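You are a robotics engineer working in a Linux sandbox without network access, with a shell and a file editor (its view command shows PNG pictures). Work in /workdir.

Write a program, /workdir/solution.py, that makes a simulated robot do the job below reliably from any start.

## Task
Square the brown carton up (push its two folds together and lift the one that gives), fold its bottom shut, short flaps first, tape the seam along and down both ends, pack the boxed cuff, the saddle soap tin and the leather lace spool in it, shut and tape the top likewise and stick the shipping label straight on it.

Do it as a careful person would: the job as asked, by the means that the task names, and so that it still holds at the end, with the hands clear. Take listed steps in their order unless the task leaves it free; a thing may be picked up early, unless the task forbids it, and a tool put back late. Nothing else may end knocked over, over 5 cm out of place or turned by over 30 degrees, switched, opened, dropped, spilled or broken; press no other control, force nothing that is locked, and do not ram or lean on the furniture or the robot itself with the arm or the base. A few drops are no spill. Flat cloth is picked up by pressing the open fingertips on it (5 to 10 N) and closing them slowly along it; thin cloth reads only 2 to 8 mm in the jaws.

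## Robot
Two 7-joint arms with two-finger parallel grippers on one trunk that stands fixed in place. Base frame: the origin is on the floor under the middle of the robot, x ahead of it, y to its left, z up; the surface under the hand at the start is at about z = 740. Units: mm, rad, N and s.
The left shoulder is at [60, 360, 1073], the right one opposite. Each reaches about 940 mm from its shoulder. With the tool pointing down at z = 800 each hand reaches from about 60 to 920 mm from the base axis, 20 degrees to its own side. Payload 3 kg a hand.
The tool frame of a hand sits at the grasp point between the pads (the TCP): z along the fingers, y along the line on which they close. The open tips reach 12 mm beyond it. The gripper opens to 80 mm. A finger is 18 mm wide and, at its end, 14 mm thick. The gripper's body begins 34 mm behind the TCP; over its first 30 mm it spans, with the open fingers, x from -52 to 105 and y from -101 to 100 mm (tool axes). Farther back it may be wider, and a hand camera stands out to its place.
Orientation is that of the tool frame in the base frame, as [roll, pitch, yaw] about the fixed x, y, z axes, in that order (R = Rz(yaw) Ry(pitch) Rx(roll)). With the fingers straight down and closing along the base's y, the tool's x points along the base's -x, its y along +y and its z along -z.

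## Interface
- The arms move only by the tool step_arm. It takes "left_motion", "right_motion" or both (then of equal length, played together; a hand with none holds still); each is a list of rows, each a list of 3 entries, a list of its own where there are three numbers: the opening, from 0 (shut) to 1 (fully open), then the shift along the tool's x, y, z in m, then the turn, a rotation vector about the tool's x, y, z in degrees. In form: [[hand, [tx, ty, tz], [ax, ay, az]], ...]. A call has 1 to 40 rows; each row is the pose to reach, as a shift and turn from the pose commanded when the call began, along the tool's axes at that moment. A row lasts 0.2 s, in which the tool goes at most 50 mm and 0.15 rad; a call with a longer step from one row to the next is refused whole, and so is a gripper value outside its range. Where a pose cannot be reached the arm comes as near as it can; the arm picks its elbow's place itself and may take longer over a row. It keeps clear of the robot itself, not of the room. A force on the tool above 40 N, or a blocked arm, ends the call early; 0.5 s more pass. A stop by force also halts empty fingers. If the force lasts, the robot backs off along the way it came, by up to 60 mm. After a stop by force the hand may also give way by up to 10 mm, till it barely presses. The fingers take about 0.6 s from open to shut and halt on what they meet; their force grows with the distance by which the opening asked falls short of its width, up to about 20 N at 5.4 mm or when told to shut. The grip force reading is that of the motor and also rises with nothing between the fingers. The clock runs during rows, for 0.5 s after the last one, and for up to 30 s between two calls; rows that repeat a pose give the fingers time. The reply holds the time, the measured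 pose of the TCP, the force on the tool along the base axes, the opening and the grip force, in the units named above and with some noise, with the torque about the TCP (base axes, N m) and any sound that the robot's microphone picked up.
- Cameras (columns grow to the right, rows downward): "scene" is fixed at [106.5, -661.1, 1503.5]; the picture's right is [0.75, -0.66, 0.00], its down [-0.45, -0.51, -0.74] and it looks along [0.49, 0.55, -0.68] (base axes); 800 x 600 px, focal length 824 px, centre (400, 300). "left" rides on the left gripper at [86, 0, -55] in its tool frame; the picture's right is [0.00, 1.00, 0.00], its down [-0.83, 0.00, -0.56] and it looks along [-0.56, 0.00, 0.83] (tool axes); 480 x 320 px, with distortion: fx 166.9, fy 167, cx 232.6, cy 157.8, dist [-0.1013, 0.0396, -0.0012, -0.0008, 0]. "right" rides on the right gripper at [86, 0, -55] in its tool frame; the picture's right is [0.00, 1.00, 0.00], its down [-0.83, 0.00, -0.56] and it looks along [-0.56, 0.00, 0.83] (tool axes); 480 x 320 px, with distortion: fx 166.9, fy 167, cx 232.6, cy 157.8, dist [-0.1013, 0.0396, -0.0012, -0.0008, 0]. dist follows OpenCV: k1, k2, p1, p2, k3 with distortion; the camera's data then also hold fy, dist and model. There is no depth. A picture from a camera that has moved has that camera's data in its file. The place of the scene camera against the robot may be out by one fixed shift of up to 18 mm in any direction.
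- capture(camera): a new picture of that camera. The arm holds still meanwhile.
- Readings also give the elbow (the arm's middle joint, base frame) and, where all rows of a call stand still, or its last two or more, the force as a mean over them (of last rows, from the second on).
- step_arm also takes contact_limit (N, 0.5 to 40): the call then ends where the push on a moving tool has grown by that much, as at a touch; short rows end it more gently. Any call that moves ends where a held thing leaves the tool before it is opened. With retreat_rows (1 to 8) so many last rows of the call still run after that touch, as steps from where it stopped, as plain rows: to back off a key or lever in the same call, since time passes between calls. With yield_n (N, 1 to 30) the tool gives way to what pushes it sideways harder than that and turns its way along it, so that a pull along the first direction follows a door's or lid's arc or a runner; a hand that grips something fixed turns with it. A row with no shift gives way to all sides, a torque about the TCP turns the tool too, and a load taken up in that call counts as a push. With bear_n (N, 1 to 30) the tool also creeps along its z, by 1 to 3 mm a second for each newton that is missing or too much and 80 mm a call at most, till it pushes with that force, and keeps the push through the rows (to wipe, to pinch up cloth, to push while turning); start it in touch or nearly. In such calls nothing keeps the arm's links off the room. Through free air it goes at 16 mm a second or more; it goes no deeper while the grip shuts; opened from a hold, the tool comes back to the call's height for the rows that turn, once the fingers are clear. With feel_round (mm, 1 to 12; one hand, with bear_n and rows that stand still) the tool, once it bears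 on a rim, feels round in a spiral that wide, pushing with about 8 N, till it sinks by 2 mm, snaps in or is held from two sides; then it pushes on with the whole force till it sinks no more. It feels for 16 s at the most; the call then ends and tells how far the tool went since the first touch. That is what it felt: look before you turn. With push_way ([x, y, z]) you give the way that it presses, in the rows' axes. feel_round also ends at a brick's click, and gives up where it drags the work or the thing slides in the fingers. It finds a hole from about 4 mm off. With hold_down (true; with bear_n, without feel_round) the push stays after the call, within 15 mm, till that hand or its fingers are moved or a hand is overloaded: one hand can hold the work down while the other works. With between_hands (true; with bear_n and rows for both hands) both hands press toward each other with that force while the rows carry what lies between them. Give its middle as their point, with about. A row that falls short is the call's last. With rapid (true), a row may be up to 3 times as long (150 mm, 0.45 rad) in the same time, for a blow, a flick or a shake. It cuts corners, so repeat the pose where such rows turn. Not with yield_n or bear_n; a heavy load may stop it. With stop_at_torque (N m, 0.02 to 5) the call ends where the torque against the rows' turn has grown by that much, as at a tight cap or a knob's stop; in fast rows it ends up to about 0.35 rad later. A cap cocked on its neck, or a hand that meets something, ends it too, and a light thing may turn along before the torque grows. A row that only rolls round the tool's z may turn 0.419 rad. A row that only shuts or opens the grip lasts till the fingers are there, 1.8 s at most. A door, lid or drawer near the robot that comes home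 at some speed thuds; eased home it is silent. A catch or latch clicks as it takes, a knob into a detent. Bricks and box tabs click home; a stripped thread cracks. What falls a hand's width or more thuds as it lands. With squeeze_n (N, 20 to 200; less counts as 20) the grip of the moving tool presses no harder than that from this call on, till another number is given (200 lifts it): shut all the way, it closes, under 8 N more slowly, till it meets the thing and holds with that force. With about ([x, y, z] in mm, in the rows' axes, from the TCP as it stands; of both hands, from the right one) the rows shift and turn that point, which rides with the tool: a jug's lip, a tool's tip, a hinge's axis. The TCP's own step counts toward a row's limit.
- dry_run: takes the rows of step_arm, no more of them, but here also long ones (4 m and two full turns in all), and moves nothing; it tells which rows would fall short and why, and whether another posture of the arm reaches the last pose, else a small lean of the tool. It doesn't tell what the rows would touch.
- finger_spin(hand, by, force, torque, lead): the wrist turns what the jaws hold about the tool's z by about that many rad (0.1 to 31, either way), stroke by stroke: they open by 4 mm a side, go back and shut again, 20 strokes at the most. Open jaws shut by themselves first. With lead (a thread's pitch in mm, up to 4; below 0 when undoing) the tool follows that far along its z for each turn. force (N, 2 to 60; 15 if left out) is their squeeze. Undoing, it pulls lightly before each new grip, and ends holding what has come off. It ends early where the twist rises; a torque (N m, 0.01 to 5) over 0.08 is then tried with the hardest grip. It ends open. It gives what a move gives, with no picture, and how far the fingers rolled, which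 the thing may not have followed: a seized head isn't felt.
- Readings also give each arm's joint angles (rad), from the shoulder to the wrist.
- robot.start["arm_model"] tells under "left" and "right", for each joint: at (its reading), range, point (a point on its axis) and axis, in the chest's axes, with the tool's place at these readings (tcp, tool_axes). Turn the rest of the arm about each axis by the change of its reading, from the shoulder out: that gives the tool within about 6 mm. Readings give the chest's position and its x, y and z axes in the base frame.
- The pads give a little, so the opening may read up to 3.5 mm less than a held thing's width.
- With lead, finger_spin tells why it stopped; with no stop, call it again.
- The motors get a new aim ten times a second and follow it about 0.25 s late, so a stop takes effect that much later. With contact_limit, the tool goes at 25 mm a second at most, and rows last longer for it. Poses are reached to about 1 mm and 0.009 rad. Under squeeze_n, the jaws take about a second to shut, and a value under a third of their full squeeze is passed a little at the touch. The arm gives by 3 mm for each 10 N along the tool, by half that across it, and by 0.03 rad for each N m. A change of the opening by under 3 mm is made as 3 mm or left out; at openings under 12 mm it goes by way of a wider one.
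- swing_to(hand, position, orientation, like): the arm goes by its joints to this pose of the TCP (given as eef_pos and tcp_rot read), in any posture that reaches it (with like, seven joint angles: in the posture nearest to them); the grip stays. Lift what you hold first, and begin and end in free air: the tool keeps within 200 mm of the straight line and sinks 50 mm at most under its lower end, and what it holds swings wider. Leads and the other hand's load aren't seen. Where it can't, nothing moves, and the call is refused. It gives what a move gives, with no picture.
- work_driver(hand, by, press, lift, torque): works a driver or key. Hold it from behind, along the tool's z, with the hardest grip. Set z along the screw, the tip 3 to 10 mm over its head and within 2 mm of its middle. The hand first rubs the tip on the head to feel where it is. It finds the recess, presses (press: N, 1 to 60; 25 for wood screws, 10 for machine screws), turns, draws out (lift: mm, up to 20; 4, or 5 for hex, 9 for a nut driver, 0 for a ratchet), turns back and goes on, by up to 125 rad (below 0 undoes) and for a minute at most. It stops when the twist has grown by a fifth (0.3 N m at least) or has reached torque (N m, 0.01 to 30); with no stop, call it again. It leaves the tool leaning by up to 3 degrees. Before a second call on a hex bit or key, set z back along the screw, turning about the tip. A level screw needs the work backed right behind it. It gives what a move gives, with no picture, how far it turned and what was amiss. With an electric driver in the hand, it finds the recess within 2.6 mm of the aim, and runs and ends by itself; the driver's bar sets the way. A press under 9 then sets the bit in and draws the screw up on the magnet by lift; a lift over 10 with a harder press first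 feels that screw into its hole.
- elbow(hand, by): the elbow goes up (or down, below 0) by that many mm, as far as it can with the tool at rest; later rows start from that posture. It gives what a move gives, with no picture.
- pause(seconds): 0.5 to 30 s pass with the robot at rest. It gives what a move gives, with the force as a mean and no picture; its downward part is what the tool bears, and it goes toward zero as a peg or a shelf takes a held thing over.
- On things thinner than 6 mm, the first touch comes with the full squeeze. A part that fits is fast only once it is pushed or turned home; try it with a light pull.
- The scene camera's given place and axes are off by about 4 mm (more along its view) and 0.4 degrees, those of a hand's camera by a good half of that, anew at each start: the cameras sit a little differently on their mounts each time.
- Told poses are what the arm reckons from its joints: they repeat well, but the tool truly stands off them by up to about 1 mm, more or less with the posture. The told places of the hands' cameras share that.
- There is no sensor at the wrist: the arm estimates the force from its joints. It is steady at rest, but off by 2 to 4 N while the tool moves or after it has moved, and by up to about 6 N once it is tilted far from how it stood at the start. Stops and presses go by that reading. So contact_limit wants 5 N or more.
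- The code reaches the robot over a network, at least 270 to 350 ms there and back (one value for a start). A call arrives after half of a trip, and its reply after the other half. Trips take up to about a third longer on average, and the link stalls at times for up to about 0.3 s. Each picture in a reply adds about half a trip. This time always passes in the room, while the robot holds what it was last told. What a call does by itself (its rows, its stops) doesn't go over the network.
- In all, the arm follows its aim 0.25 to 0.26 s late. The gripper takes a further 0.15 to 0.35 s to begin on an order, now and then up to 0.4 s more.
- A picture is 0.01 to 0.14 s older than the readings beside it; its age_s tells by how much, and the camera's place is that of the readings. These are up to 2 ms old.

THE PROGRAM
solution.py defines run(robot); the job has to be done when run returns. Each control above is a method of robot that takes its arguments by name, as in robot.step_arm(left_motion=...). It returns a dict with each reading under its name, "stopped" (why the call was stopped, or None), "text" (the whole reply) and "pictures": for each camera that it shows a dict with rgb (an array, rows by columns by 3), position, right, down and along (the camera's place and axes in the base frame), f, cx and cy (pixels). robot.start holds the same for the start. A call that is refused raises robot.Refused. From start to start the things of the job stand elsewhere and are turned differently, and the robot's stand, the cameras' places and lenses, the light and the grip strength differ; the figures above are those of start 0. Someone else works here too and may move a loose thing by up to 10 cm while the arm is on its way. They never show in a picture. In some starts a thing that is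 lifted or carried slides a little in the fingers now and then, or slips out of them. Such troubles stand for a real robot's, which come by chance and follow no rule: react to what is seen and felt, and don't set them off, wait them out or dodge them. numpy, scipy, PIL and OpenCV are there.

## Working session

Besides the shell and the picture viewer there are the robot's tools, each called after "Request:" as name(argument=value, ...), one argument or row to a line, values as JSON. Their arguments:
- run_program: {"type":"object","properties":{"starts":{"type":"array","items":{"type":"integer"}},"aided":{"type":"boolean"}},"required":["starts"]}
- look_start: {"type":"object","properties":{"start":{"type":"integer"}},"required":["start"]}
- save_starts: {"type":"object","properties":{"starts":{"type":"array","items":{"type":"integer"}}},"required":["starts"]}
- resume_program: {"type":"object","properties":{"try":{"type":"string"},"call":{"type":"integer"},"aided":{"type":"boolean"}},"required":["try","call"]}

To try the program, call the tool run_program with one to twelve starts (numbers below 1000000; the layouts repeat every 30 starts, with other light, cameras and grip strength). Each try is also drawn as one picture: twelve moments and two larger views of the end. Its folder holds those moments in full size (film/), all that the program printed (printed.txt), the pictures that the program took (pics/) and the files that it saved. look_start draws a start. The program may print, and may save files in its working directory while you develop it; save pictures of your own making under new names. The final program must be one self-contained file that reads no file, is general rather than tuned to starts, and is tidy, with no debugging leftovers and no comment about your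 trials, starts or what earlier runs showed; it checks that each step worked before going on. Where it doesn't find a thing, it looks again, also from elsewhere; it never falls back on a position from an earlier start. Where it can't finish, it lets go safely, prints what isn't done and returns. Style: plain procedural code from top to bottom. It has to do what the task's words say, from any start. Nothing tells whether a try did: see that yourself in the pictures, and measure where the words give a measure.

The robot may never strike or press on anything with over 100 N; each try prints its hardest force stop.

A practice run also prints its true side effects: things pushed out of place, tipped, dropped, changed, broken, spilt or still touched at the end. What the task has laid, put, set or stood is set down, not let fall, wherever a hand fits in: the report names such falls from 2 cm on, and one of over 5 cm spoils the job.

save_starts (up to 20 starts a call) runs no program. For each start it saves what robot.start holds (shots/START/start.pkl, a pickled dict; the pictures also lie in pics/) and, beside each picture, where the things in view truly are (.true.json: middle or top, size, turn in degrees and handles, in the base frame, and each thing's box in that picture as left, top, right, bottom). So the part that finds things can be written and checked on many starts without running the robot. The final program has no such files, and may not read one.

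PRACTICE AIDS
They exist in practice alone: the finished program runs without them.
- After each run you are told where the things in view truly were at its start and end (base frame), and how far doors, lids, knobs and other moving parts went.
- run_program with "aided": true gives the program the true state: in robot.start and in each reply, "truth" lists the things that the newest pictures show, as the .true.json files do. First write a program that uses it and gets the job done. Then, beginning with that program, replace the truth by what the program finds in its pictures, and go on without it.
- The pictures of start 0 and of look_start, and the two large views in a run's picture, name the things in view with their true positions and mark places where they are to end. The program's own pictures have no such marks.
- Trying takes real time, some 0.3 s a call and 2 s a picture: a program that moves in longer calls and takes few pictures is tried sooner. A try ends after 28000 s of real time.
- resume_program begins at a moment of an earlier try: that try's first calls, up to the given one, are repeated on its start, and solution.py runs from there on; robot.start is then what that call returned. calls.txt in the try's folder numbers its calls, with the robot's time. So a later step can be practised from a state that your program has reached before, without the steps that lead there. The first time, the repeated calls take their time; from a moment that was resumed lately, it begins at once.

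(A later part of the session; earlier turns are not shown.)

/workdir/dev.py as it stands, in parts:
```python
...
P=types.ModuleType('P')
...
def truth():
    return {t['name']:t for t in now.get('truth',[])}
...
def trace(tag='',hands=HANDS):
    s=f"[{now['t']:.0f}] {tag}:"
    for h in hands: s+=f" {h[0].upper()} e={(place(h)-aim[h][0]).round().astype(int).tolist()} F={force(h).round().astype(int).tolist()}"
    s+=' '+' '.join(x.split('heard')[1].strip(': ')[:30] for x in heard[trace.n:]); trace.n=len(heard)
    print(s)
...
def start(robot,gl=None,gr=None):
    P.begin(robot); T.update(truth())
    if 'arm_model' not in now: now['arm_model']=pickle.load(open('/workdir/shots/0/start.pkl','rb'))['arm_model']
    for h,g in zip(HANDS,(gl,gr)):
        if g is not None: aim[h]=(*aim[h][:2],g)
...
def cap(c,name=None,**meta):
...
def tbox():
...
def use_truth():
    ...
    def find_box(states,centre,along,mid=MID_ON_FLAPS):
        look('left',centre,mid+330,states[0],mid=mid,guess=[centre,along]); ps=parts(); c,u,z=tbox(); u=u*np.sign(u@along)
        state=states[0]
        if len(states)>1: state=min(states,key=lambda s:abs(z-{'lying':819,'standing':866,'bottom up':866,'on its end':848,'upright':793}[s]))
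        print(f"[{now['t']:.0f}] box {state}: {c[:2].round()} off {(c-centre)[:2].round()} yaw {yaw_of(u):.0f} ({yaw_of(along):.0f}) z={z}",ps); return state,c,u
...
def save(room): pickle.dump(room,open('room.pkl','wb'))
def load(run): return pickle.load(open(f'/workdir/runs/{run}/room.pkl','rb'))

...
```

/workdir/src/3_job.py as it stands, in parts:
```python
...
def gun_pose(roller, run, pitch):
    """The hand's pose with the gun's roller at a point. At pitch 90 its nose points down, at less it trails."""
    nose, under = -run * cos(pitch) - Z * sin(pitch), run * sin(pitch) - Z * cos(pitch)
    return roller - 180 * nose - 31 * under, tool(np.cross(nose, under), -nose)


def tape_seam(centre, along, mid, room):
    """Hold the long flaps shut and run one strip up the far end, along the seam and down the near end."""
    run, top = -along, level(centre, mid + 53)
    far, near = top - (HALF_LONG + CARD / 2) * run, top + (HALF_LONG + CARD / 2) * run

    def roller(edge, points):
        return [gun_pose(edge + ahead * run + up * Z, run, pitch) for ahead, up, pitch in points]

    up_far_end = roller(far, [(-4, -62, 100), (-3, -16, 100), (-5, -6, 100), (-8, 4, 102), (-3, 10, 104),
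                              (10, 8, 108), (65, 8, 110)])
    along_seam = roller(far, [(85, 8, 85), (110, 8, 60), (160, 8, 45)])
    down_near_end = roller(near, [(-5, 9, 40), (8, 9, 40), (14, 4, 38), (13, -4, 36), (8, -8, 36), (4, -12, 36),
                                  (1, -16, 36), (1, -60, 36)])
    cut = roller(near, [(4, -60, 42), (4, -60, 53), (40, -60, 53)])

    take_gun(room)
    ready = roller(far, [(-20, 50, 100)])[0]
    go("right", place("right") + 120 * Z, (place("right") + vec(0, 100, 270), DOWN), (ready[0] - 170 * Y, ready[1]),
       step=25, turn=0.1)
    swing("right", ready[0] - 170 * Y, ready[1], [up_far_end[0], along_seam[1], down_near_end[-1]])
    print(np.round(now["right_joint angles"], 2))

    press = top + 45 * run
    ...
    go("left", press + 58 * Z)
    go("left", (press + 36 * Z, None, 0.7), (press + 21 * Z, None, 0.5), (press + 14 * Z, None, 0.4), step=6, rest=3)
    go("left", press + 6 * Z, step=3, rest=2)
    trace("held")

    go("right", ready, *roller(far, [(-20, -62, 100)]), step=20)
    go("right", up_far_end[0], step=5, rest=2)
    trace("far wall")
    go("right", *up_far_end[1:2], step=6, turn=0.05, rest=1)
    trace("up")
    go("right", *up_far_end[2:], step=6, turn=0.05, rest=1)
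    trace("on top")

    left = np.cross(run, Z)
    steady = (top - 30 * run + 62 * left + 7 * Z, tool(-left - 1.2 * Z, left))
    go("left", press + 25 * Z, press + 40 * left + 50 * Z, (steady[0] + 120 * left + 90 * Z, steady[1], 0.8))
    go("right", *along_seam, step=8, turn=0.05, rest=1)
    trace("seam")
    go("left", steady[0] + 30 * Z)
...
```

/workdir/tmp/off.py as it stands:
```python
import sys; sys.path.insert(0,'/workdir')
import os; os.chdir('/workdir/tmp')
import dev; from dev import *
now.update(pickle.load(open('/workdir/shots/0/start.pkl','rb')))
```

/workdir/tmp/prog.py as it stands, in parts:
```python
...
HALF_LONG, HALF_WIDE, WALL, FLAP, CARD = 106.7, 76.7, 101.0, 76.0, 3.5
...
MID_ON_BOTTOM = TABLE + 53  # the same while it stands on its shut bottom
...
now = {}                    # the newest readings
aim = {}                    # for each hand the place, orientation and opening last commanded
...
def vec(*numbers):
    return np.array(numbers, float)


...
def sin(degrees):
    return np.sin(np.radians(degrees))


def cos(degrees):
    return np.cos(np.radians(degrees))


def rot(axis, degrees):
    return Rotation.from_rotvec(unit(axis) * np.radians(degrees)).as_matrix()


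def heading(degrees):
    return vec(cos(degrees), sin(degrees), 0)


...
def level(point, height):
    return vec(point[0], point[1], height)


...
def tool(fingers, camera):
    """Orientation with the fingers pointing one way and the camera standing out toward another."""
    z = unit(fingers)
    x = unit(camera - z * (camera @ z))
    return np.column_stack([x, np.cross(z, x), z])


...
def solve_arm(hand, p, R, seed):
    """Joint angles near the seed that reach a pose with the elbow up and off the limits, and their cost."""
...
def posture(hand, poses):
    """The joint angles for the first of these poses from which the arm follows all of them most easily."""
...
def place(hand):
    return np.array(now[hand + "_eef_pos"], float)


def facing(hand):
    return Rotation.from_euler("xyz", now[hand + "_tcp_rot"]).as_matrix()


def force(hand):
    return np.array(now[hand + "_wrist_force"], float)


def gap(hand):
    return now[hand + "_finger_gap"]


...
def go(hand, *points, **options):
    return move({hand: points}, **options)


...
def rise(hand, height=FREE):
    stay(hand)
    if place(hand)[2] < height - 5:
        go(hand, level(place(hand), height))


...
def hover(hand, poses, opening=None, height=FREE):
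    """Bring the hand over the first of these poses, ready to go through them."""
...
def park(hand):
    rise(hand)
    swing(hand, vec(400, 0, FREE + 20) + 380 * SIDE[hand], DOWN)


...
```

View /workdir/runs/057_start26/film.png

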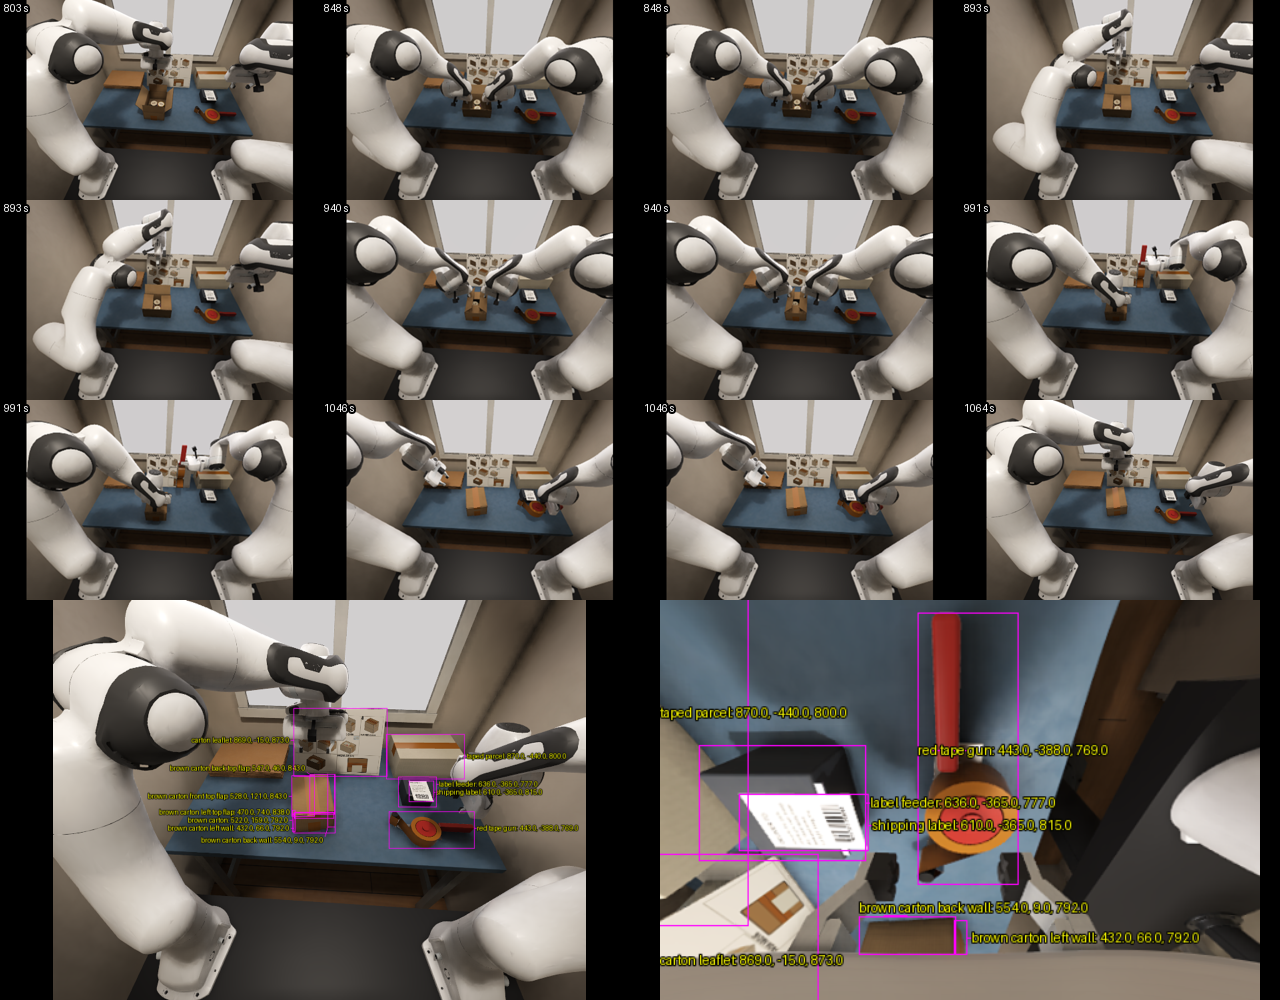

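```bash
cd /workdir; ls runs/057_start26 runs/057_start26/film; grep -n "rip\|snap" runs/052_start26/printed.txt; tail -45 runs/057_start26/calls.txt | cut -c1-150
```

```text
runs/057_start26:
calls.txt
film
film.png
pics
printed.txt
prog.py
room.pkl
solution.py
v00_packed.json
v00_packed.png
v01_short_flaps_in.json
v01_short_flaps_in.png
v02_short_flaps_in.json
v02_short_flaps_in.png
v03_half_shut.json
v03_half_shut.png
v04_gun.json
v04_gun.png
v05_shut.json
v05_shut.png

runs/057_start26/film:
00_803s.png
01_848s.png
02_848s.png
03_893s.png
04_893s.png
05_940s.png
06_940s.png
07_991s.png
08_991s.png
09_1046s.png
10_1046s.png
11_1064s.png
5:[428] up: L e=[0, -2, 5] F=[-2, 2, 12] R e=[1, -1, 0] F=[4, 2, -1] rip
6:[432] on top: L e=[0, -2, 5] F=[-2, 2, 12] R e=[-1, -1, 2] F=[3, 4, 5] rip, rip, rip
7:[445] seam: L e=[0, -1, 1] F=[1, -1, -4] R e=[-1, -2, 2] F=[-1, 5, 5] rip, rip, rip
8:[456] near wall: L e=[2, 1, 7] F=[2, 0, 14] R e=[-3, -2, 0] F=[-6, 5, -1] rip, rip, rip, rip
9:[460] cut: L e=[2, 1, 7] F=[1, 1, 14] R e=[-2, -3, 0] F=[-1, 3, -2] snap
388 945.2 s swing_to
389 946.4 s step_arm
390 948.7 s swing_to
391 950.0 s step_arm
392 950.4 s capture
393 954.0 s swing_to
394 955.8 s step_arm
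395 957.4 s step_arm
396 957.7 s capture
397 959.1 s step_arm
398 962.2 s step_arm
399 965.1 s step_arm
400 966.7 s step_arm
401 975.6 s step_arm
402 977.2 s step_arm
403 979.2 s swing_to
404 980.2 s step_arm
405 982.3 s swing_to
406 984.0 s step_arm
407 986.0 s step_arm
408 989.2 s step_arm
409 991.1 s step_arm
410 995.0 s step_arm
411 997.1 s step_arm
412 999.8 s step_arm
413 1004.1 s step_arm
414 1008.2 s step_arm
415 1017.0 s step_arm
416 1018.6 s step_arm
417 1020.9 s step_arm
418 1028.5 s step_arm
419 1030.7 s step_arm
420 1032.9 s step_arm
421 1035.2 s step_arm
422 1037.5 s step_arm
423 1046.4 s step_arm
424 1048.1 s step_arm
425 1050.1 s step_arm
426 1052.8 s step_arm
427 1054.7 s step_arm
428 1055.7 s step_arm
429 1060.2 s swing_to
430 1061.9 s step_arm
431 1063.3 s step_arm
432 1063.7 s capture
```

```bash
cd /workdir; cat >> dev.py <<'E'
def ends(c,u,top,tag=''):
    R=tool(-Z*cos(19)+Y*sin(19),Y)
    for s,n in((1,'far'),(-1,'near')):
        p=level(c+s*u*235,top+110)-R@vec(86,0,-55)
        hover('left',[(p,R)],1,1060); go('left',p,rest=1); cap('left',n+tag)
    rise('left')
E
cat > solution.py <<'E'
import sys; sys.path.insert(0,'/workdir')
import dev; from dev import *
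def run(robot):
    start(robot,1,.65); use_truth(); room=load('052_start26'); save(room); room['flat']=None
    ends(vec(538,84,740),heading(9),846)
E
cat mont.py; cat last.sh
```

```text
import sys,cv2,numpy as np,glob,os
if os.path.exists("/workdir/tmp/a.png"): os.remove("/workdir/tmp/a.png")
# mont.py cols scale files...
cols=int(sys.argv[1]); sc=float(sys.argv[2]); fs=sys.argv[3:]
ims=[]
for f in fs:
    crop=None
    if ':' in f: f,c=f.split(':'); crop=[int(x) for x in c.split(',')]
    im=cv2.imread(f)
    if crop: im=im[crop[1]:crop[3],crop[0]:crop[2]]
    if ims: s=min(W/im.shape[1],H/im.shape[0])
    else: s=sc; W=int(im.shape[1]*s); H=int(im.shape[0]*s)
    im=cv2.resize(im,(min(W,int(im.shape[1]*s)),min(H,int(im.shape[0]*s))),interpolation=cv2.INTER_CUBIC if s>1 else cv2.INTER_AREA)
    t=np.zeros((H,W,3),np.uint8); t[:im.shape[0],:im.shape[1]]=im
    cv2.putText(t,f.split('/')[-1][:-4],(4,14),0,.5,(0,255,0),1); ims.append(t)
while len(ims)%cols: ims.append(np.zeros_like(ims[0]))
cv2.imwrite('/workdir/tmp/a.png',np.vstack([np.hstack(ims[i:i+cols]) for i in range(0,len(ims),cols)]))
ls -d /workdir/runs/* | sort | tail -1
```

Request:
resume_program(
  try="057_start26",
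  call=432,
  aided=true,
)

```text
start 26: the program crashed; ended at 1069 s after 3 calls; force stops 1, the hardest at 42 N; side effects: none; picture: runs/058_start26/film.png
truly, at the start (base frame, mm): brown carton middle [500.0, 95.0, 742.0], turned -90.0 degrees; boxed cuff middle [588.0, 428.0, 758.0], turned -116.0 degrees; brown carton inside top [455.0, 95.0, 818.0], turned -90.0 degrees; saddle soap tin middle [660.0, 239.0, 753.0], turned -30.0 degrees; leather lace spool middle [465.0, 386.0, 758.0], turned 152.0 degrees; shipping label middle [610.0, -365.0, 815.0], turned -90.0 degrees; brown carton back wall middle [500.0, -55.0, 751.0], turned to 178.0 degrees (shut 90.0, open 0.0); brown carton back bottom flap middle [411.0, -55.0, 751.0], turned to 0.0 degrees (shut 90.0, open 0.0); brown carton back top flap middle [589.0, -55.0, 751.0], turned to 0.0 degrees (shut 90.0, open 0.0); red tape gun middle [440.0, -381.0, 769.0], turned 90.0 degrees; brown carton front bottom flap middle [411.0, 95.0, 742.0], turned to 0.0 degrees (shut 90.0, open 0.0); brown carton front top flap middle [589.0, 95.0, 742.0], turned to 0.0 degrees (shut 90.0, open 0.0); brown carton left wall middle [500.0, 125.0, 748.0], turned to 2.0 degrees (shut 90.0, open 0.0); label feeder middle [636.0, -365.0, 777.0], turned -90.0 degrees; brown carton left bottom flap middle [415.0, 125.0, 748.0], turned to 0.0 degrees (shut 90.0, open 0.0); brown carton left top flap middle [585.0, 125.0, 748.0], turned to 0.0 degrees (shut 90.0, open 0.0)
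truly, at the end (base frame, mm): brown carton middle [522.0, 159.0, 792.0], turned 9.0 degrees; shipping label middle [610.0, -365.0, 815.0], turned -90.0 degrees; red tape gun middle [443.0, -388.0, 769.0], turned 90.0 degrees; label feeder middle [636.0, -365.0, 777.0], turned -90.0 degrees; brown carton right top flap middle [606.0, 94.0, 837.0], turned to 93.2 degrees (shut 90.0, open 0.0); brown carton back top flap middle [547.0, 46.0, 843.0], turned to 90.3 degrees (shut 90.0, open 0.0); brown carton right wall middle [643.0, 101.0, 792.0], turned to 87.4 degrees (shut 90.0, open 0.0); carton leaflet middle [869.0, -15.0, 873.0], turned -90.0 degrees; brown carton front top flap middle [528.0, 121.0, 843.0], turned to 90.3 degrees (shut 90.0, open 0.0); brown carton back wall middle [554.0, 9.0, 792.0], turned to 92.6 degrees (shut 90.0, open 0.0); brown carton left top flap middle [470.0, 74.0, 838.0], turned to 91.6 degrees (shut 90.0, open 0.0); brown carton left wall middle [432.0, 66.0, 792.0], turned to 87.4 degrees (shut 90.0, open 0.0); taped parcel middle [870.0, -440.0, 800.0], turned -87.0 degrees
truly, parts that move: brown carton back wall turns from 90 (shut) to 0 (open) degrees: 178 at the start, 92.5 to 178 on the way, 92.6 at the end; brown carton back bottom flap turns from 90 (shut) to 0 (open) degrees: 0 at the start, 0 to 90 on the way, 90 at the end; brown carton back top flap turns from 90 (shut) to 0 (open) degrees: 0 at the start, -37.9 to 90.4 on the way, 90.3 at the end; brown carton front bottom flap turns from 90 (shut) to 0 (open) degrees: 0 at the start, 0 to 90.3 on the way, 90 at the end; brown carton front top flap turns from 90 (shut) to 0 (open) degrees: 0 at the start, -38 to 90.4 on the way, 90.3 at the end; brown carton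 left wall turns from 90 (shut) to 0 (open) degrees: 2 at the start, 2 to 87.5 on the way, 87.4 at the end; brown carton left bottom flap turns from 90 (shut) to 0 (open) degrees: 0 at the start, 0 to 95.5 on the way, 95.3 at the end; brown carton left top flap turns from 90 (shut) to 0 (open) degrees: 0 at the start, -1.5 to 151 on the way, 91.6 at the end
!! [1069] ['swing:260', 'hover:267'] None ['left hand out of reach, approached as far as the arm can: row 11 (row 11: the arm is stretched; short by 11.0 mm and 0.052 rad)']
Traceback (most recent call last):
  File "solution.py", line 5, in run
    ends(vec(538,84,740),heading(9),846)
    ~~~~^^^^^^^^^^^^^^^^^^^^^^^^^^^^^^^^
  File "/workdir/dev.py", line 107, in ends
    hover('left',[(p,R)],1,1060); go('left',p,rest=1); cap('left',n+tag)
    ~~~~~^^^^^^^^^^^^^^^^^^^^^^^
  File "prog.py", line 267, in hover
    swing(hand, level(p, max(height, p[2])), R, [pose[:2] for pose in poses])
    ~~~~~^^^^^^^^^^^^^^^^^^^^^^^^^^^^^^^^^^^^^^^^^^^^^^^^^^^^^^^^^^^^^^^^^^^^
  File "prog.py", line 260, in swing
    need(go(hand, (p, R)), f"the {hand} hand could not get to {p.round()}")
    ~~~~^^^^^^^^^^^^^^^^^^^^^^^^^^^^^^^^^^^^^^^^^^^^^^^^^^^^^^^^^^^^^^^^^^^
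  File "prog.py", line 241, in need
    raise Unfinished(complaint)
P.Unfinished: the left hand could not get to [ 770.   57. 1060.]
```

```bash
cd /workdir; python - <<'E'
s=open('dev.py').read()
a=s.index('def ends(')
s=s[:a]+'''def ends(c,u,top,tag=''):
    for s,n in((1,'far'),(-1,'near')):
        R=rot(Y,-12*(s>0))@tool(-Z*cos(19)+Y*sin(19),Y)
        p=level(c+s*u*215,top+90)-R@vec(86,0,-55)
        hover('left',[(p,R)],1,top+130); go('left',p,rest=1); cap('left',n+tag)
    rise('left')
'''
open('dev.py','w').write(s)
E
```

```text
(no output)
```

Request:
resume_program(
  try="057_start26",
  call=432,
  aided=true,
)

```text
start 26: the program ran to its end; ended at 1078 s after 8 calls; force stops 0; side effects: none; picture: runs/059_start26/film.png
truly, at the start (base frame, mm): brown carton middle [500.0, 95.0, 742.0], turned -90.0 degrees; boxed cuff middle [588.0, 428.0, 758.0], turned -116.0 degrees; brown carton inside top [455.0, 95.0, 818.0], turned -90.0 degrees; saddle soap tin middle [660.0, 239.0, 753.0], turned -30.0 degrees; leather lace spool middle [465.0, 386.0, 758.0], turned 152.0 degrees; shipping label middle [610.0, -365.0, 815.0], turned -90.0 degrees; brown carton back wall middle [500.0, -55.0, 751.0], turned to 178.0 degrees (shut 90.0, open 0.0); brown carton back bottom flap middle [411.0, -55.0, 751.0], turned to 0.0 degrees (shut 90.0, open 0.0); brown carton back top flap middle [589.0, -55.0, 751.0], turned to 0.0 degrees (shut 90.0, open 0.0); red tape gun middle [440.0, -381.0, 769.0], turned 90.0 degrees; brown carton front bottom flap middle [411.0, 95.0, 742.0], turned to 0.0 degrees (shut 90.0, open 0.0); brown carton front top flap middle [589.0, 95.0, 742.0], turned to 0.0 degrees (shut 90.0, open 0.0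); brown carton left wall middle [500.0, 125.0, 748.0], turned to 2.0 degrees (shut 90.0, open 0.0); label feeder middle [636.0, -365.0, 777.0], turned -90.0 degrees; brown carton left bottom flap middle [415.0, 125.0, 748.0], turned to 0.0 degrees (shut 90.0, open 0.0); brown carton left top flap middle [585.0, 125.0, 748.0], turned to 0.0 degrees (shut 90.0, open 0.0)
truly, at the end (base frame, mm): brown carton middle [522.0, 159.0, 792.0], turned 9.0 degrees; shipping label middle [610.0, -365.0, 815.0], turned -90.0 degrees; red tape gun middle [443.0, -388.0, 769.0], turned 90.0 degrees; label feeder middle [636.0, -365.0, 777.0], turned -90.0 degrees; brown carton left top flap middle [470.0, 74.0, 838.0], turned to 91.6 degrees (shut 90.0, open 0.0); brown carton left wall middle [432.0, 66.0, 792.0], turned to 87.4 degrees (shut 90.0, open 0.0); brown carton back top flap middle [547.0, 46.0, 843.0], turned to 90.3 degrees (shut 90.0, open 0.0); brown carton front top flap middle [528.0, 121.0, 843.0], turned to 90.3 degrees (shut 90.0, open 0.0); brown carton back wall middle [554.0, 9.0, 792.0], turned to 92.6 degrees (shut 90.0, open 0.0); taped parcel middle [870.0, -440.0, 800.0], turned -87.0 degrees
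truly, parts that move: brown carton back wall turns from 90 (shut) to 0 (open) degrees: 178 at the start, 92.6 to 178 on the way, 92.6 at the end; brown carton back bottom flap turns from 90 (shut) to 0 (open) degrees: 0 at the start, 0 to 0 on the way, 0 at the end; brown carton back top flap turns from 90 (shut) to 0 (open) degrees: 0 at the start, 0 to 90.3 on the way, 90.3 at the end; brown carton front bottom flap turns from 90 (shut) to 0 (open) degrees: 0 at the start, 0 to 0 on the way, 0 at the end; brown carton front top flap turns from 90 (shut) to 0 (open) degrees: 0 at the start, 0 to 90.3 on the way, 90.3 at the end; brown carton left wall turns from 90 (shut) to 0 (open) degrees: 2 at the start, 2 to 87.4 on the way, 87.4 at the end; brown carton left bottom flap turns from 90 (shut) to 0 (open) degrees: 0 at the start, 0 to 0 on the way, 0 at the end; brown carton left top flap turns from 90 (shut) to 0 (open) degrees: 0 at the start, 0 to 91.6 on the way, 91.6 at the end
```

```bash
cd /workdir; python mont.py 2 1.4 runs/059_start26/v0*.png runs/057_start26/v05_shut.png runs/057_start26/v03_half_shut.png
```

```text
(no output)
```

View /workdir/tmp/a.png

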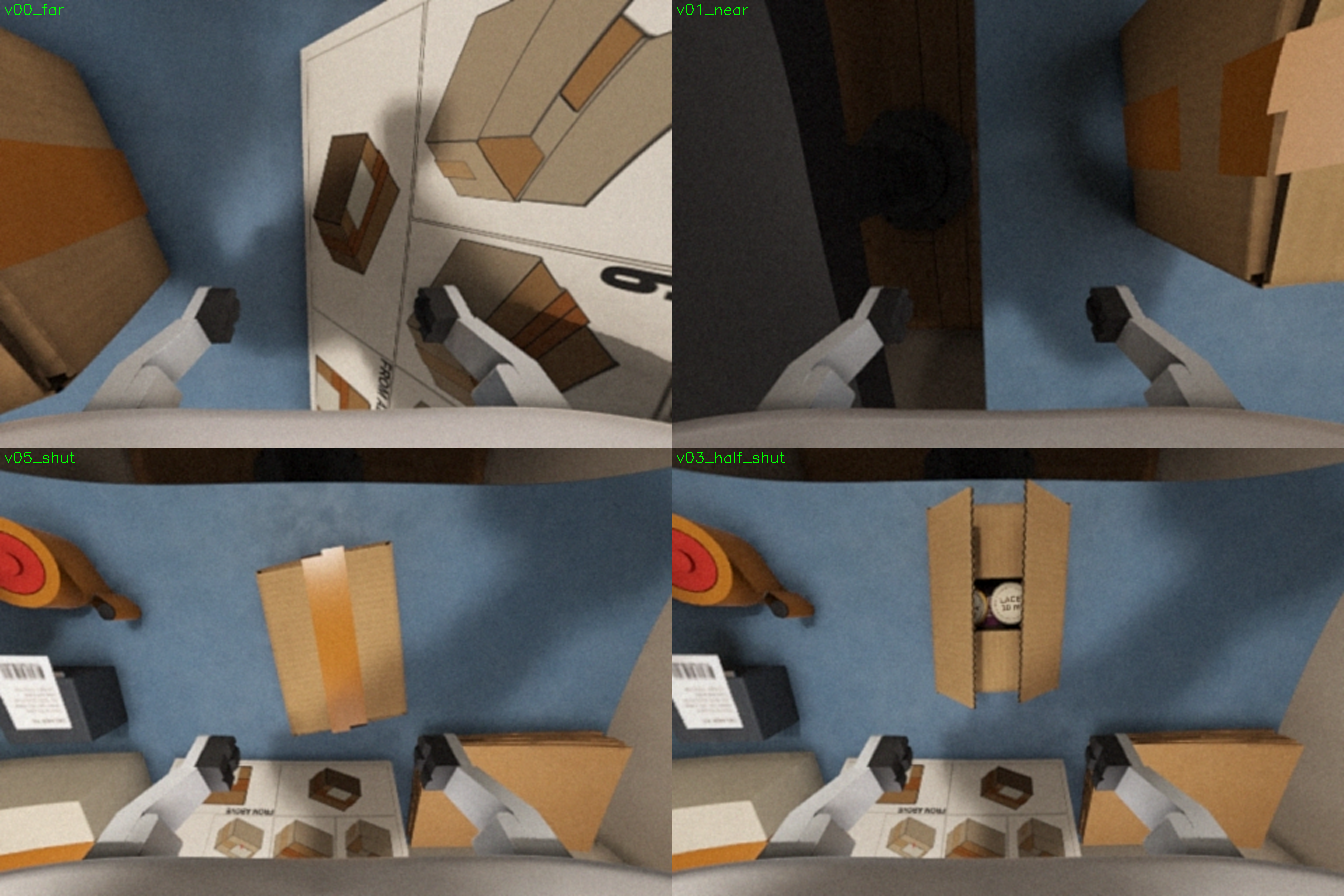

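```bash
cd /workdir; cat > solution.py <<'E'
import sys; sys.path.insert(0,'/workdir')
import dev; from dev import *
def run(robot):
    start(robot,.8,0); use_truth(); room=load('052_start26'); save(room); room['flat']=None
    aim['left']=(place('left')-5*Z,facing('left'),.8)
    run=-heading(-0.6); top=vec(489,71,846); near=top+(HALF_LONG+CARD/2)*run
    cap('scene','s'); print(tbox()); 
    for a,u,p in [(-5, 9, 40), (8, 9, 40), (14, 4, 38), (13, -4, 36), (8, -8, 36), (4, -12, 36),(1, -16, 36),(1,-22,36),(1,-28,36),(1,-34,36),(1,-40,36),(1,-46,36),(1,-52,36)]:
        go('right',gun_pose(near+a*run+u*Z,run,p),step=6,turn=.05,rest=2); trace(f'{a} {u} {p} T={now["right_torque"]} gap={gap("right")}')
        if u in(-16,-34,-52): cap('scene','s'); cap('right','r'); print([(k,v.get('centre')) for k,v in truth().items() if 'wall' in k or 'gun' in k])
E
```

```text
(no output)
```

Request:
resume_program(
  try="057_start26",
  call=417,
  aided=true,
)

```text
start 26: the program ran to its end; ended at 1048 s after 20 calls; force stops 0; side effects: order carton front top is still touched; order gun is still touched; picture: runs/060_start26/film.png
truly, at the start (base frame, mm): brown carton middle [500.0, 95.0, 742.0], turned -90.0 degrees; boxed cuff middle [588.0, 428.0, 758.0], turned -116.0 degrees; brown carton inside top [455.0, 95.0, 818.0], turned -90.0 degrees; saddle soap tin middle [660.0, 239.0, 753.0], turned -30.0 degrees; leather lace spool middle [465.0, 386.0, 758.0], turned 152.0 degrees; shipping label middle [610.0, -365.0, 815.0], turned -90.0 degrees; brown carton back wall middle [500.0, -55.0, 751.0], turned to 178.0 degrees (shut 90.0, open 0.0); brown carton back bottom flap middle [411.0, -55.0, 751.0], turned to 0.0 degrees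 (shut 90.0, open 0.0); brown carton back top flap middle [589.0, -55.0, 751.0], turned to 0.0 degrees (shut 90.0, open 0.0); red tape gun middle [440.0, -381.0, 769.0], turned 90.0 degrees; brown carton front bottom flap middle [411.0, 95.0, 742.0], turned to 0.0 degrees (shut 90.0, open 0.0); brown carton front top flap middle [589.0, 95.0, 742.0], turned to 0.0 degrees (shut 90.0, open 0.0); brown carton left wall middle [500.0, 125.0, 748.0], turned to 2.0 degrees (shut 90.0, open 0.0); label feeder middle [636.0, -365.0, 777.0], turned -90.0 degrees; brown carton left bottom flap middle [415.0, 125.0, 748.0], turned to 0.0 degrees (shut 90.0, open 0.0); brown carton left top flap middle [585.0, 125.0, 748.0], turned to 0.0 degrees (shut 90.0, open 0.0)
truly, at the end (base frame, mm): brown carton middle [487.0, 148.0, 792.0], turned -1.0 degrees; boxed cuff middle [490.0, 58.0, 761.0], turned -88.0 degrees; saddle soap tin middle [492.0, 32.0, 793.0], turned 63.0 degrees; leather lace spool middle [487.0, 88.0, 797.0], turned 95.0 degrees; shipping label middle [610.0, -365.0, 815.0], turned -90.0 degrees; brown carton front top flap middle [486.0, 109.0, 843.0], turned to 90.3 degrees (shut 90.0, open 0.0); red tape gun middle [290.0, 72.0, 912.0], turned 0.0 degrees; brown carton right top flap middle [558.0, 68.0, 837.0], turned to 93.2 degrees (shut 90.0, open 0.0); brown carton back top flap middle [492.0, 32.0, 843.0], turned to 90.2 degrees (shut 90.0, open 0.0); brown carton left top flap middle [420.0, 73.0, 838.0], turned to 91.6 degrees (shut 90.0, open 0.0); brown carton right wall middle [596.0, 69.0, 792.0], turned to 87.4 degrees (shut 90.0, open 0.0); brown carton front bottom flap middle [486.0, 109.0, 742.0], turned to 90.0 degrees (shut 90.0,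 open 0.0); brown carton right bottom flap middle [558.0, 68.0, 749.0], turned to 95.6 degrees (shut 90.0, open 0.0); brown carton back wall middle [491.0, -6.0, 792.0], turned to 92.6 degrees (shut 90.0, open 0.0); brown carton back bottom flap middle [492.0, 32.0, 742.0], turned to 90.0 degrees (shut 90.0, open 0.0); brown carton left bottom flap middle [420.0, 73.0, 749.0], turned to 95.2 degrees (shut 90.0, open 0.0)
truly, parts that move: brown carton back wall turns from 90 (shut) to 0 (open) degrees: 178 at the start, 92.5 to 178 on the way, 92.6 at the end; brown carton back bottom flap turns from 90 (shut) to 0 (open) degrees: 0 at the start, 0 to 90 on the way, 90 at the end; brown carton back top flap turns from 90 (shut) to 0 (open) degrees: 0 at the start, -37.9 to 90.4 on the way, 90.2 at the end; brown carton front bottom flap turns from 90 (shut) to 0 (open) degrees: 0 at the start, 0 to 90.3 on the way, 90 at the end; brown carton front top flap turns from 90 (shut) to 0 (open) degrees: 0 at the start, -38 to 90.4 on the way, 90.3 at the end; brown carton left wall turns from 90 (shut) to 0 (open) degrees: 2 at the start, 2 to 87.5 on the way, 87.4 at the end; brown carton left bottom flap turns from 90 (shut) to 0 (open) degrees: 0 at the start, 0 to 95.5 on the way, 95.2 at the end; brown carton left top flap turns from 90 (shut) to 0 (open) degrees: 0 at the start, -1.5 to 151 on the way, 91.6 at the end
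(array([488.5,  71. , 740. ]), array([ 0.99982371, -0.01877603,  0.        ]), np.float64(792.0))
[1025] -5 9 40 T=[0.04, -0.55, -0.6] gap=22.1: L e=[0, 0, 5] F=[0, 0, 12] R e=[0, -1, 2] F=[-1, 4, 7] rip, rip
[1027] 8 9 40 T=[-0.24, 0.42, -0.69] gap=21.9: L e=[0, 0, 5] F=[0, 0, 12] R e=[0, -1, -1] F=[-2, 4, -3] 
[1029] 14 4 38 T=[-0.08, 0.42, -0.69] gap=21.9: L e=[0, 0, 5] F=[0, 0, 12] R e=[-1, -1, -1] F=[-2, 4, -2] 
[1031] 13 -4 36 T=[-0.24, 0.34, -0.44] gap=21.9: L e=[0, 0, 5] F=[0, 0, 12] R e=[-1, -1, 0] F=[-1, 3, -1] 
[1032] 8 -8 36 T=[-0.31, 0.58, -0.52] gap=21.9: L e=[0, 0, 5] F=[0, 0, 12] R e=[-2, -1, -1] F=[-3, 4, -1] 
[1034] 4 -12 36 T=[-0.13, 1.01, -0.51] gap=22.1: L e=[0, 0, 5] F=[1, 0, 11] R e=[-3, -2, -1] F=[-7, 4, -2] rip
[1036] 1 -16 36 T=[-0.13, 1.09, -0.47] gap=22.3: L e=[0, 0, 5] F=[1, 0, 11] R e=[-3, -1, -1] F=[-8, 4, -2] 
[('red tape gun', [291.0, 72.0, 947.0]), ('brown carton right wall', [596.0, 69.0, 792.0]), ('brown carton back wall', [491.0, -6.0, 792.0])]
[1038] 1 -22 36 T=[-0.26, 1.04, -0.42] gap=22.3: L e=[0, 0, 5] F=[1, 0, 11] R e=[-3, -1, -1] F=[-7, 3, 0] 
[1040] 1 -28 36 T=[-0.26, 0.96, -0.39] gap=22.3: L e=[0, 0, 5] F=[1, 0, 11] R e=[-3, -1, -1] F=[-6, 4, -1] 
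[1041] 1 -34 36 T=[-0.27, 0.97, -0.28] gap=22.3: L e=[0, 0, 5] F=[1, 0, 11] R e=[-3, -1, -1] F=[-6, 3, -1] rip
[('red tape gun', [291.0, 72.0, 929.0]), ('brown carton right wall', [596.0, 69.0, 792.0]), ('brown carton back wall', [491.0, -6.0, 792.0])]
[1044] 1 -40 36 T=[-0.31, 0.93, -0.21] gap=22.3: L e=[0, 0, 5] F=[2, 0, 11] R e=[-3, -1, -1] F=[-5, 4, -1] 
[1045] 1 -46 36 T=[-0.42, 0.94, -0.21] gap=22.3: L e=[0, 0, 5] F=[2, 0, 11] R e=[-3, -1, -1] F=[-4, 4, 0] snap, rip
[1047] 1 -52 36 T=[-0.31, 0.89, -0.26] gap=22.3: L e=[0, 0, 5] F=[2, 0, 11] R e=[-4, -1, -1] F=[-4, 5, -1] 
[('red tape gun', [290.0, 72.0, 912.0]), ('brown carton right wall', [596.0, 69.0, 792.0]), ('brown carton back wall', [491.0, -6.0, 792.0])]
```

```bash
cd /workdir; python - <<'E'
s=open('src/3_job.py').read()
s=s.replace('''    along_seam = roller(far, [(85, 8, 85), (110, 8, 60), (160, 8, 45)])
    down_near_end = roller(near, [(-5, 9, 40), (8, 9, 40), (14, 4, 38), (13, -4, 36), (8, -8, 36), (4, -12, 36),
                                  (1, -16, 36), (1, -60, 36)])
    cut = roller(near, [(4, -60, 42), (4, -60, 53), (40, -60, 53)])
''','''    along_seam = roller(far, [(85, 8, 85), (110, 8, 60), (160, 8, 42)])
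    down_near_end = roller(near, [(-5, 8, 30), (8, 9, 28), (14, 4, 27), (13, -4, 27), (8, -8, 27), (4, -12, 27),
                                  (1, -16, 27), (1, -36, 27), (1, -60, 33)])
    cut = roller(near, [(4, -60, 42), (4, -60, 53), (40, -60, 53)])
''')
s=s.replace('''    go("right", *up_far_end[1:2], step=6, turn=0.05, rest=1)
    trace("up")
''','''    for k in range(-56, -15, 5):
        go("right", *roller(far, [(-3.5, k, 100)]), step=6, turn=0.05, rest=1)
        trace(f"up {k}")
''')
open('src/3_job.py','w').write(s)
E
cat > solution.py <<'E'
import sys; sys.path.insert(0,'/workdir')
import dev; from dev import *
def run(robot):
    start(robot,1,1); use_truth(); room=load('052_start26'); save(room); room['flat']=None
    c,u=vec(489,71,740),heading(-0.6)
    ends(c,u,846,'0'); park('left')
    tape_seam(c,u,MID_ON_BOTTOM,room)
    _,c,u=P.find_box(('shut',),c,u,MID_ON_BOTTOM)
    ends(c,u,846,'1')
E
cd tmp; cat > t.py <<'E'
from off import *
np.set_printoptions(precision=2,suppress=True,linewidth=200)
for cx,cy in((490,70),(420,170),(420,70),(490,190)):
  for top in (846,919):
   for pitch in (36,27,20):
    run=-X
    way=[gun_pose(vec(cx+112,cy,top-60),run,100),gun_pose(vec(cx,cy,top+8),run,60),gun_pose(vec(cx-122,cy,top+4),run,pitch),gun_pose(vec(cx-110,cy,top-40),run,pitch)]
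    c,q=posture('right',way)
    for p,R in way: q,c=solve_arm('right',p,R,q)
    print(cx,cy,top,pitch,p.round(),q,round(c,2))
E
python t.py
```

```text
490 70 846 36 [253.  70. 937.] [ 0.87  0.11  0.02  2.8   2.45  1.39 -0.79] 0.05
490 70 846 27 [234.  70. 915.] [ 0.87  0.18  0.06  2.81  2.49  1.44 -1.01] 0.06
490 70 846 20 [221.  70. 897.] [ 0.83  0.25  0.12  2.8   2.51  1.48 -1.19] 0.06
490 70 919 36 [ 253.   70. 1010.] [ 0.96 -0.16 -0.04  2.83  2.44  1.19 -0.65] 0.08
490 70 919 27 [234.  70. 988.] [ 1.01 -0.11 -0.04  2.86  2.5   1.24 -0.87] 0.1
490 70 919 20 [221.  70. 970.] [ 1.02 -0.05 -0.03  2.87  2.53  1.3  -1.04] 0.12
420 170 846 36 [183. 170. 937.] [ 0.93  0.22  0.28  2.62  2.76  1.26 -0.88] 0.19
420 170 846 27 [164. 170. 915.] [ 0.74  0.32  0.5   2.61  2.77  1.29 -1.15] 0.24
420 170 846 20 [151. 170. 897.] [ 0.36  0.52  0.83  2.59  2.7   1.25 -1.49] 0.24
420 170 919 36 [ 183.  170. 1010.] [ 1.25 -0.01 -0.01  2.64  2.77  1.08 -0.76] 0.19
420 170 919 27 [164. 170. 988.] [ 1.25  0.04  0.04  2.65  2.82  1.14 -0.96] 0.27
420 170 919 20 [151. 170. 970.] [ 1.19  0.09  0.12  2.66  2.86  1.19 -1.12] 0.32
420 70 846 36 [183.  70. 937.] [ 1.03  0.04  0.06  2.9   2.65  1.4  -0.85] 0.22
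420 70 846 27 [164.  70. 915.] [ 0.9   0.13  0.23  2.9   2.69  1.46 -1.08] 0.26
420 70 846 20 [151.  70. 897.] [ 0.65  0.24  0.47  2.89  2.67  1.49 -1.3 ] 0.27
420 70 919 36 [ 183.   70. 1010.] [ 1.32 -0.27 -0.21  2.92  2.64  1.12 -0.77] 0.24
420 70 919 27 [164.  70. 988.] [ 1.4  -0.2  -0.23  2.94  2.7   1.19 -0.98] 0.32
420 70 919 20 [151.  70. 970.] [ 1.41 -0.13 -0.2   2.95  2.75  1.27 -1.13] 0.38
490 190 846 36 [253. 190. 937.] [ 0.9   0.3   0.18  2.47  2.61  1.22 -0.8 ] 0.05
490 190 846 27 [234. 190. 915.] [ 0.83  0.36  0.28  2.48  2.64  1.25 -1.04] 0.08
490 190 846 20 [221. 190. 897.] [ 0.75  0.42  0.37  2.48  2.64  1.27 -1.23] 0.09
490 190 919 36 [ 253.  190. 1010.] [ 1.07  0.1   0.04  2.5   2.61  1.08 -0.68] 0.05
490 190 919 27 [234. 190. 988.] [ 1.06  0.13  0.08  2.52  2.66  1.13 -0.89] 0.08
490 190 919 20 [221. 190. 970.] [ 1.03  0.18  0.14  2.53  2.69  1.16 -1.06] 0.11
```

Request:
resume_program(
  try="057_start26",
  call=392,
  aided=true,
)

```text
start 26: the program ran to its end; ended at 1108 s after 64 calls; force stops 1, the hardest at 43 N; side effects: none; picture: runs/061_start26/film.png
truly, at the start (base frame, mm): brown carton middle [500.0, 95.0, 742.0], turned -90.0 degrees; boxed cuff middle [588.0, 428.0, 758.0], turned -116.0 degrees; brown carton inside top [455.0, 95.0, 818.0], turned -90.0 degrees; saddle soap tin middle [660.0, 239.0, 753.0], turned -30.0 degrees; leather lace spool middle [465.0, 386.0, 758.0], turned 152.0 degrees; shipping label middle [610.0, -365.0, 815.0], turned -90.0 degrees; brown carton back wall middle [500.0, -55.0, 751.0], turned to 178.0 degrees (shut 90.0, open 0.0); brown carton back bottom flap middle [411.0, -55.0, 751.0], turned to 0.0 degrees (shut 90.0, open 0.0); brown carton back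 top flap middle [589.0, -55.0, 751.0], turned to 0.0 degrees (shut 90.0, open 0.0); red tape gun middle [440.0, -381.0, 769.0], turned 90.0 degrees; brown carton front bottom flap middle [411.0, 95.0, 742.0], turned to 0.0 degrees (shut 90.0, open 0.0); brown carton front top flap middle [589.0, 95.0, 742.0], turned to 0.0 degrees (shut 90.0, open 0.0); brown carton left wall middle [500.0, 125.0, 748.0], turned to 2.0 degrees (shut 90.0, open 0.0); label feeder middle [636.0, -365.0, 777.0], turned -90.0 degrees; brown carton left bottom flap middle [415.0, 125.0, 748.0], turned to 0.0 degrees (shut 90.0, open 0.0); brown carton left top flap middle [585.0, 125.0, 748.0], turned to 0.0 degrees (shut 90.0, open 0.0)
truly, at the end (base frame, mm): brown carton middle [524.0, 157.0, 792.0], turned 10.0 degrees; shipping label middle [610.0, -365.0, 815.0], turned -90.0 degrees; red tape gun middle [443.0, -385.0, 769.0], turned 90.0 degrees; label feeder middle [636.0, -365.0, 777.0], turned -90.0 degrees; brown carton left top flap middle [472.0, 72.0, 838.0], turned to 91.6 degrees (shut 90.0, open 0.0); brown carton left wall middle [435.0, 64.0, 792.0], turned to 87.4 degrees (shut 90.0, open 0.0); brown carton back top flap middle [550.0, 45.0, 843.0], turned to 90.3 degrees (shut 90.0, open 0.0); brown carton front top flap middle [530.0, 119.0, 843.0], turned to 90.3 degrees (shut 90.0, open 0.0); brown carton back wall middle [556.0, 7.0, 792.0], turned to 92.6 degrees (shut 90.0, open 0.0); taped parcel middle [870.0, -440.0, 800.0], turned -87.0 degrees
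truly, parts that move: brown carton back wall turns from 90 (shut) to 0 (open) degrees: 178 at the start, 92.5 to 178 on the way, 92.6 at the end; brown carton back bottom flap turns from 90 (shut) to 0 (open) degrees: 0 at the start, 0 to 90.1 on the way, 90 at the end; brown carton back top flap turns from 90 (shut) to 0 (open) degrees: 0 at the start, -37.9 to 90.4 on the way, 90.3 at the end; brown carton front bottom flap turns from 90 (shut) to 0 (open) degrees: 0 at the start, 0 to 90.3 on the way, 90 at the end; brown carton front top flap turns from 90 (shut) to 0 (open) degrees: 0 at the start, -38 to 90.4 on the way, 90.3 at the end; brown carton left wall turns from 90 (shut) to 0 (open) degrees: 2 at the start, 2 to 87.5 on the way, 87.4 at the end; brown carton left bottom flap turns from 90 (shut) to 0 (open) degrees: 0 at the start, 0 to 95.5 on the way, 95.4 at the end; brown carton left top flap turns from 90 (shut) to 0 (open) degrees: 0 at the start, -1.5 to 151 on the way, 91.6 at the end
[ 0.1   0.45 -0.    1.85  1.64  1.49  1.02]
[1009] held: L e=[0, 0, 4] F=[1, 0, 8] R e=[0, 0, 0] F=[0, 3, -2] 
[1016] far wall: L e=[0, 0, 4] F=[-2, 1, 10] R e=[3, 0, 1] F=[4, 4, -2] rip
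[1017] up -56: L e=[0, 0, 4] F=[-2, 0, 10] R e=[2, 0, 0] F=[3, 4, -3] 
[1018] up -51: L e=[0, 0, 4] F=[-2, 1, 10] R e=[2, -1, 1] F=[3, 4, -3] 
[1020] up -46: L e=[0, 0, 4] F=[-2, 1, 10] R e=[3, -1, 0] F=[3, 3, -2] snap, rip
[1021] up -41: L e=[0, 0, 4] F=[-2, 1, 10] R e=[3, 0, 0] F=[3, 3, -2] 
[1022] up -36: L e=[0, 0, 4] F=[-2, 0, 10] R e=[2, -1, 0] F=[2, 4, -3] rip
[1024] up -31: L e=[0, 0, 4] F=[-2, 0, 10] R e=[2, -1, 1] F=[3, 4, -3] 
[1025] up -26: L e=[0, 0, 4] F=[-2, 0, 10] R e=[2, 0, 0] F=[3, 4, -2] 
[1026] up -21: L e=[0, 0, 4] F=[-2, 0, 10] R e=[2, 0, 1] F=[3, 4, -3] 
[1027] up -16: L e=[0, 0, 4] F=[-2, 0, 10] R e=[2, 0, 1] F=[4, 4, -2] rip
[1032] on top: L e=[0, 0, 4] F=[-2, 0, 9] R e=[1, 0, 2] F=[0, 5, 5] rip, rip
[1045] seam: L e=[-1, 0, 0] F=[2, 1, -3] R e=[0, 0, 0] F=[-1, 3, 4] rip, rip, rip, rip
[1057] near wall: L e=[3, 3, 6] F=[7, 1, 9] R e=[-5, 2, 4] F=[-17, 3, 13] rip, rip, rip
!! [1060] ['tape_seam:727'] stopped in row 10 (right hand): the force on the tool passed its limit at 43 N (the readings are from after th []
[1060] cut: L e=[4, 4, 6] F=[0, 0, 0] R e=[0, 0, 0] F=[-1, 4, -3] 
[1093] box shut: [540.  82.] off [51. 11.] yaw 10 (-1) z=792.0 bbf=90 btf=90 bw=93 fbf=90 ftf=90 ltf=92 lw=87 rbf=96 rtf=93 rw=87
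```

```bash
cd /workdir; python mont.py 2 1.3 runs/061_start26/v0*far*.png runs/061_start26/v0*near*.png
```

```text
(no output)
```

View /workdir/tmp/a.png

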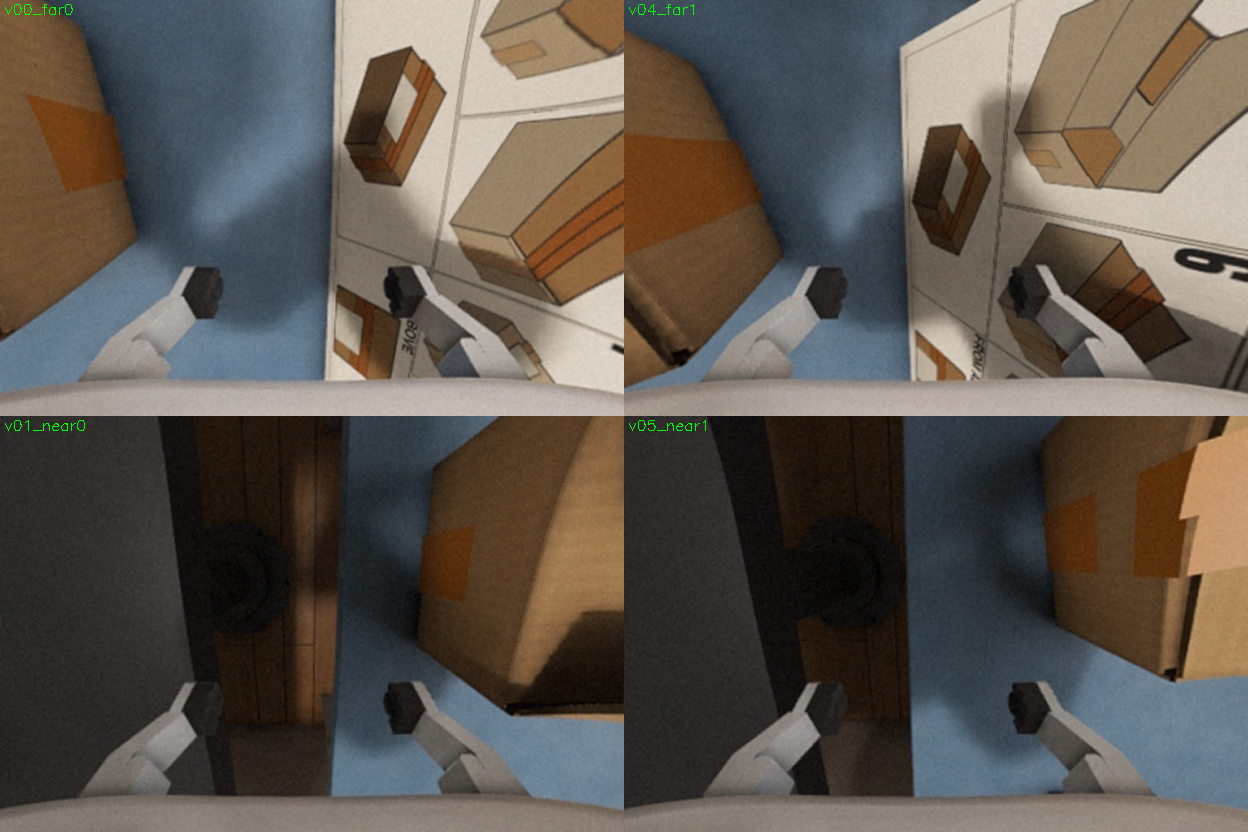

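```bash
cd /workdir; grep -n "105[0-9]\.\|104[0-9]\." runs/061_start26/calls.txt; cat > solution.py <<'E'
import sys; sys.path.insert(0,'/workdir')
import dev; from dev import *
def run(robot):
    start(robot,.8,0); use_truth(); room=load('052_start26'); save(room); room['flat']=None
    for c in ('scene','right','left'):
        cap(c,c); print(c,[(k,v.get('centre'),v.get('tilt'),v.get('handles')) for k,v in truth().items() if 'wall' in k or 'gun' in k or k=='brown carton'])
    print(place('right'),facing('right').round(2),gap('right'),now['right_torque'],force('right'),now['right_joint angles'],now['right_elbow'])
    print(place('left'),facing('left').round(2),force('left'))
E
N=$(awk '$2>1056 && $2<1058{print $1}' runs/061_start26/calls.txt); echo $N
```

```text
431:431 1044.6 s step_arm
432:432 1047.1 s step_arm
433:433 1049.3 s step_arm
434:434 1056.8 s step_arm
435:435 1059.6 s step_arm
434
```

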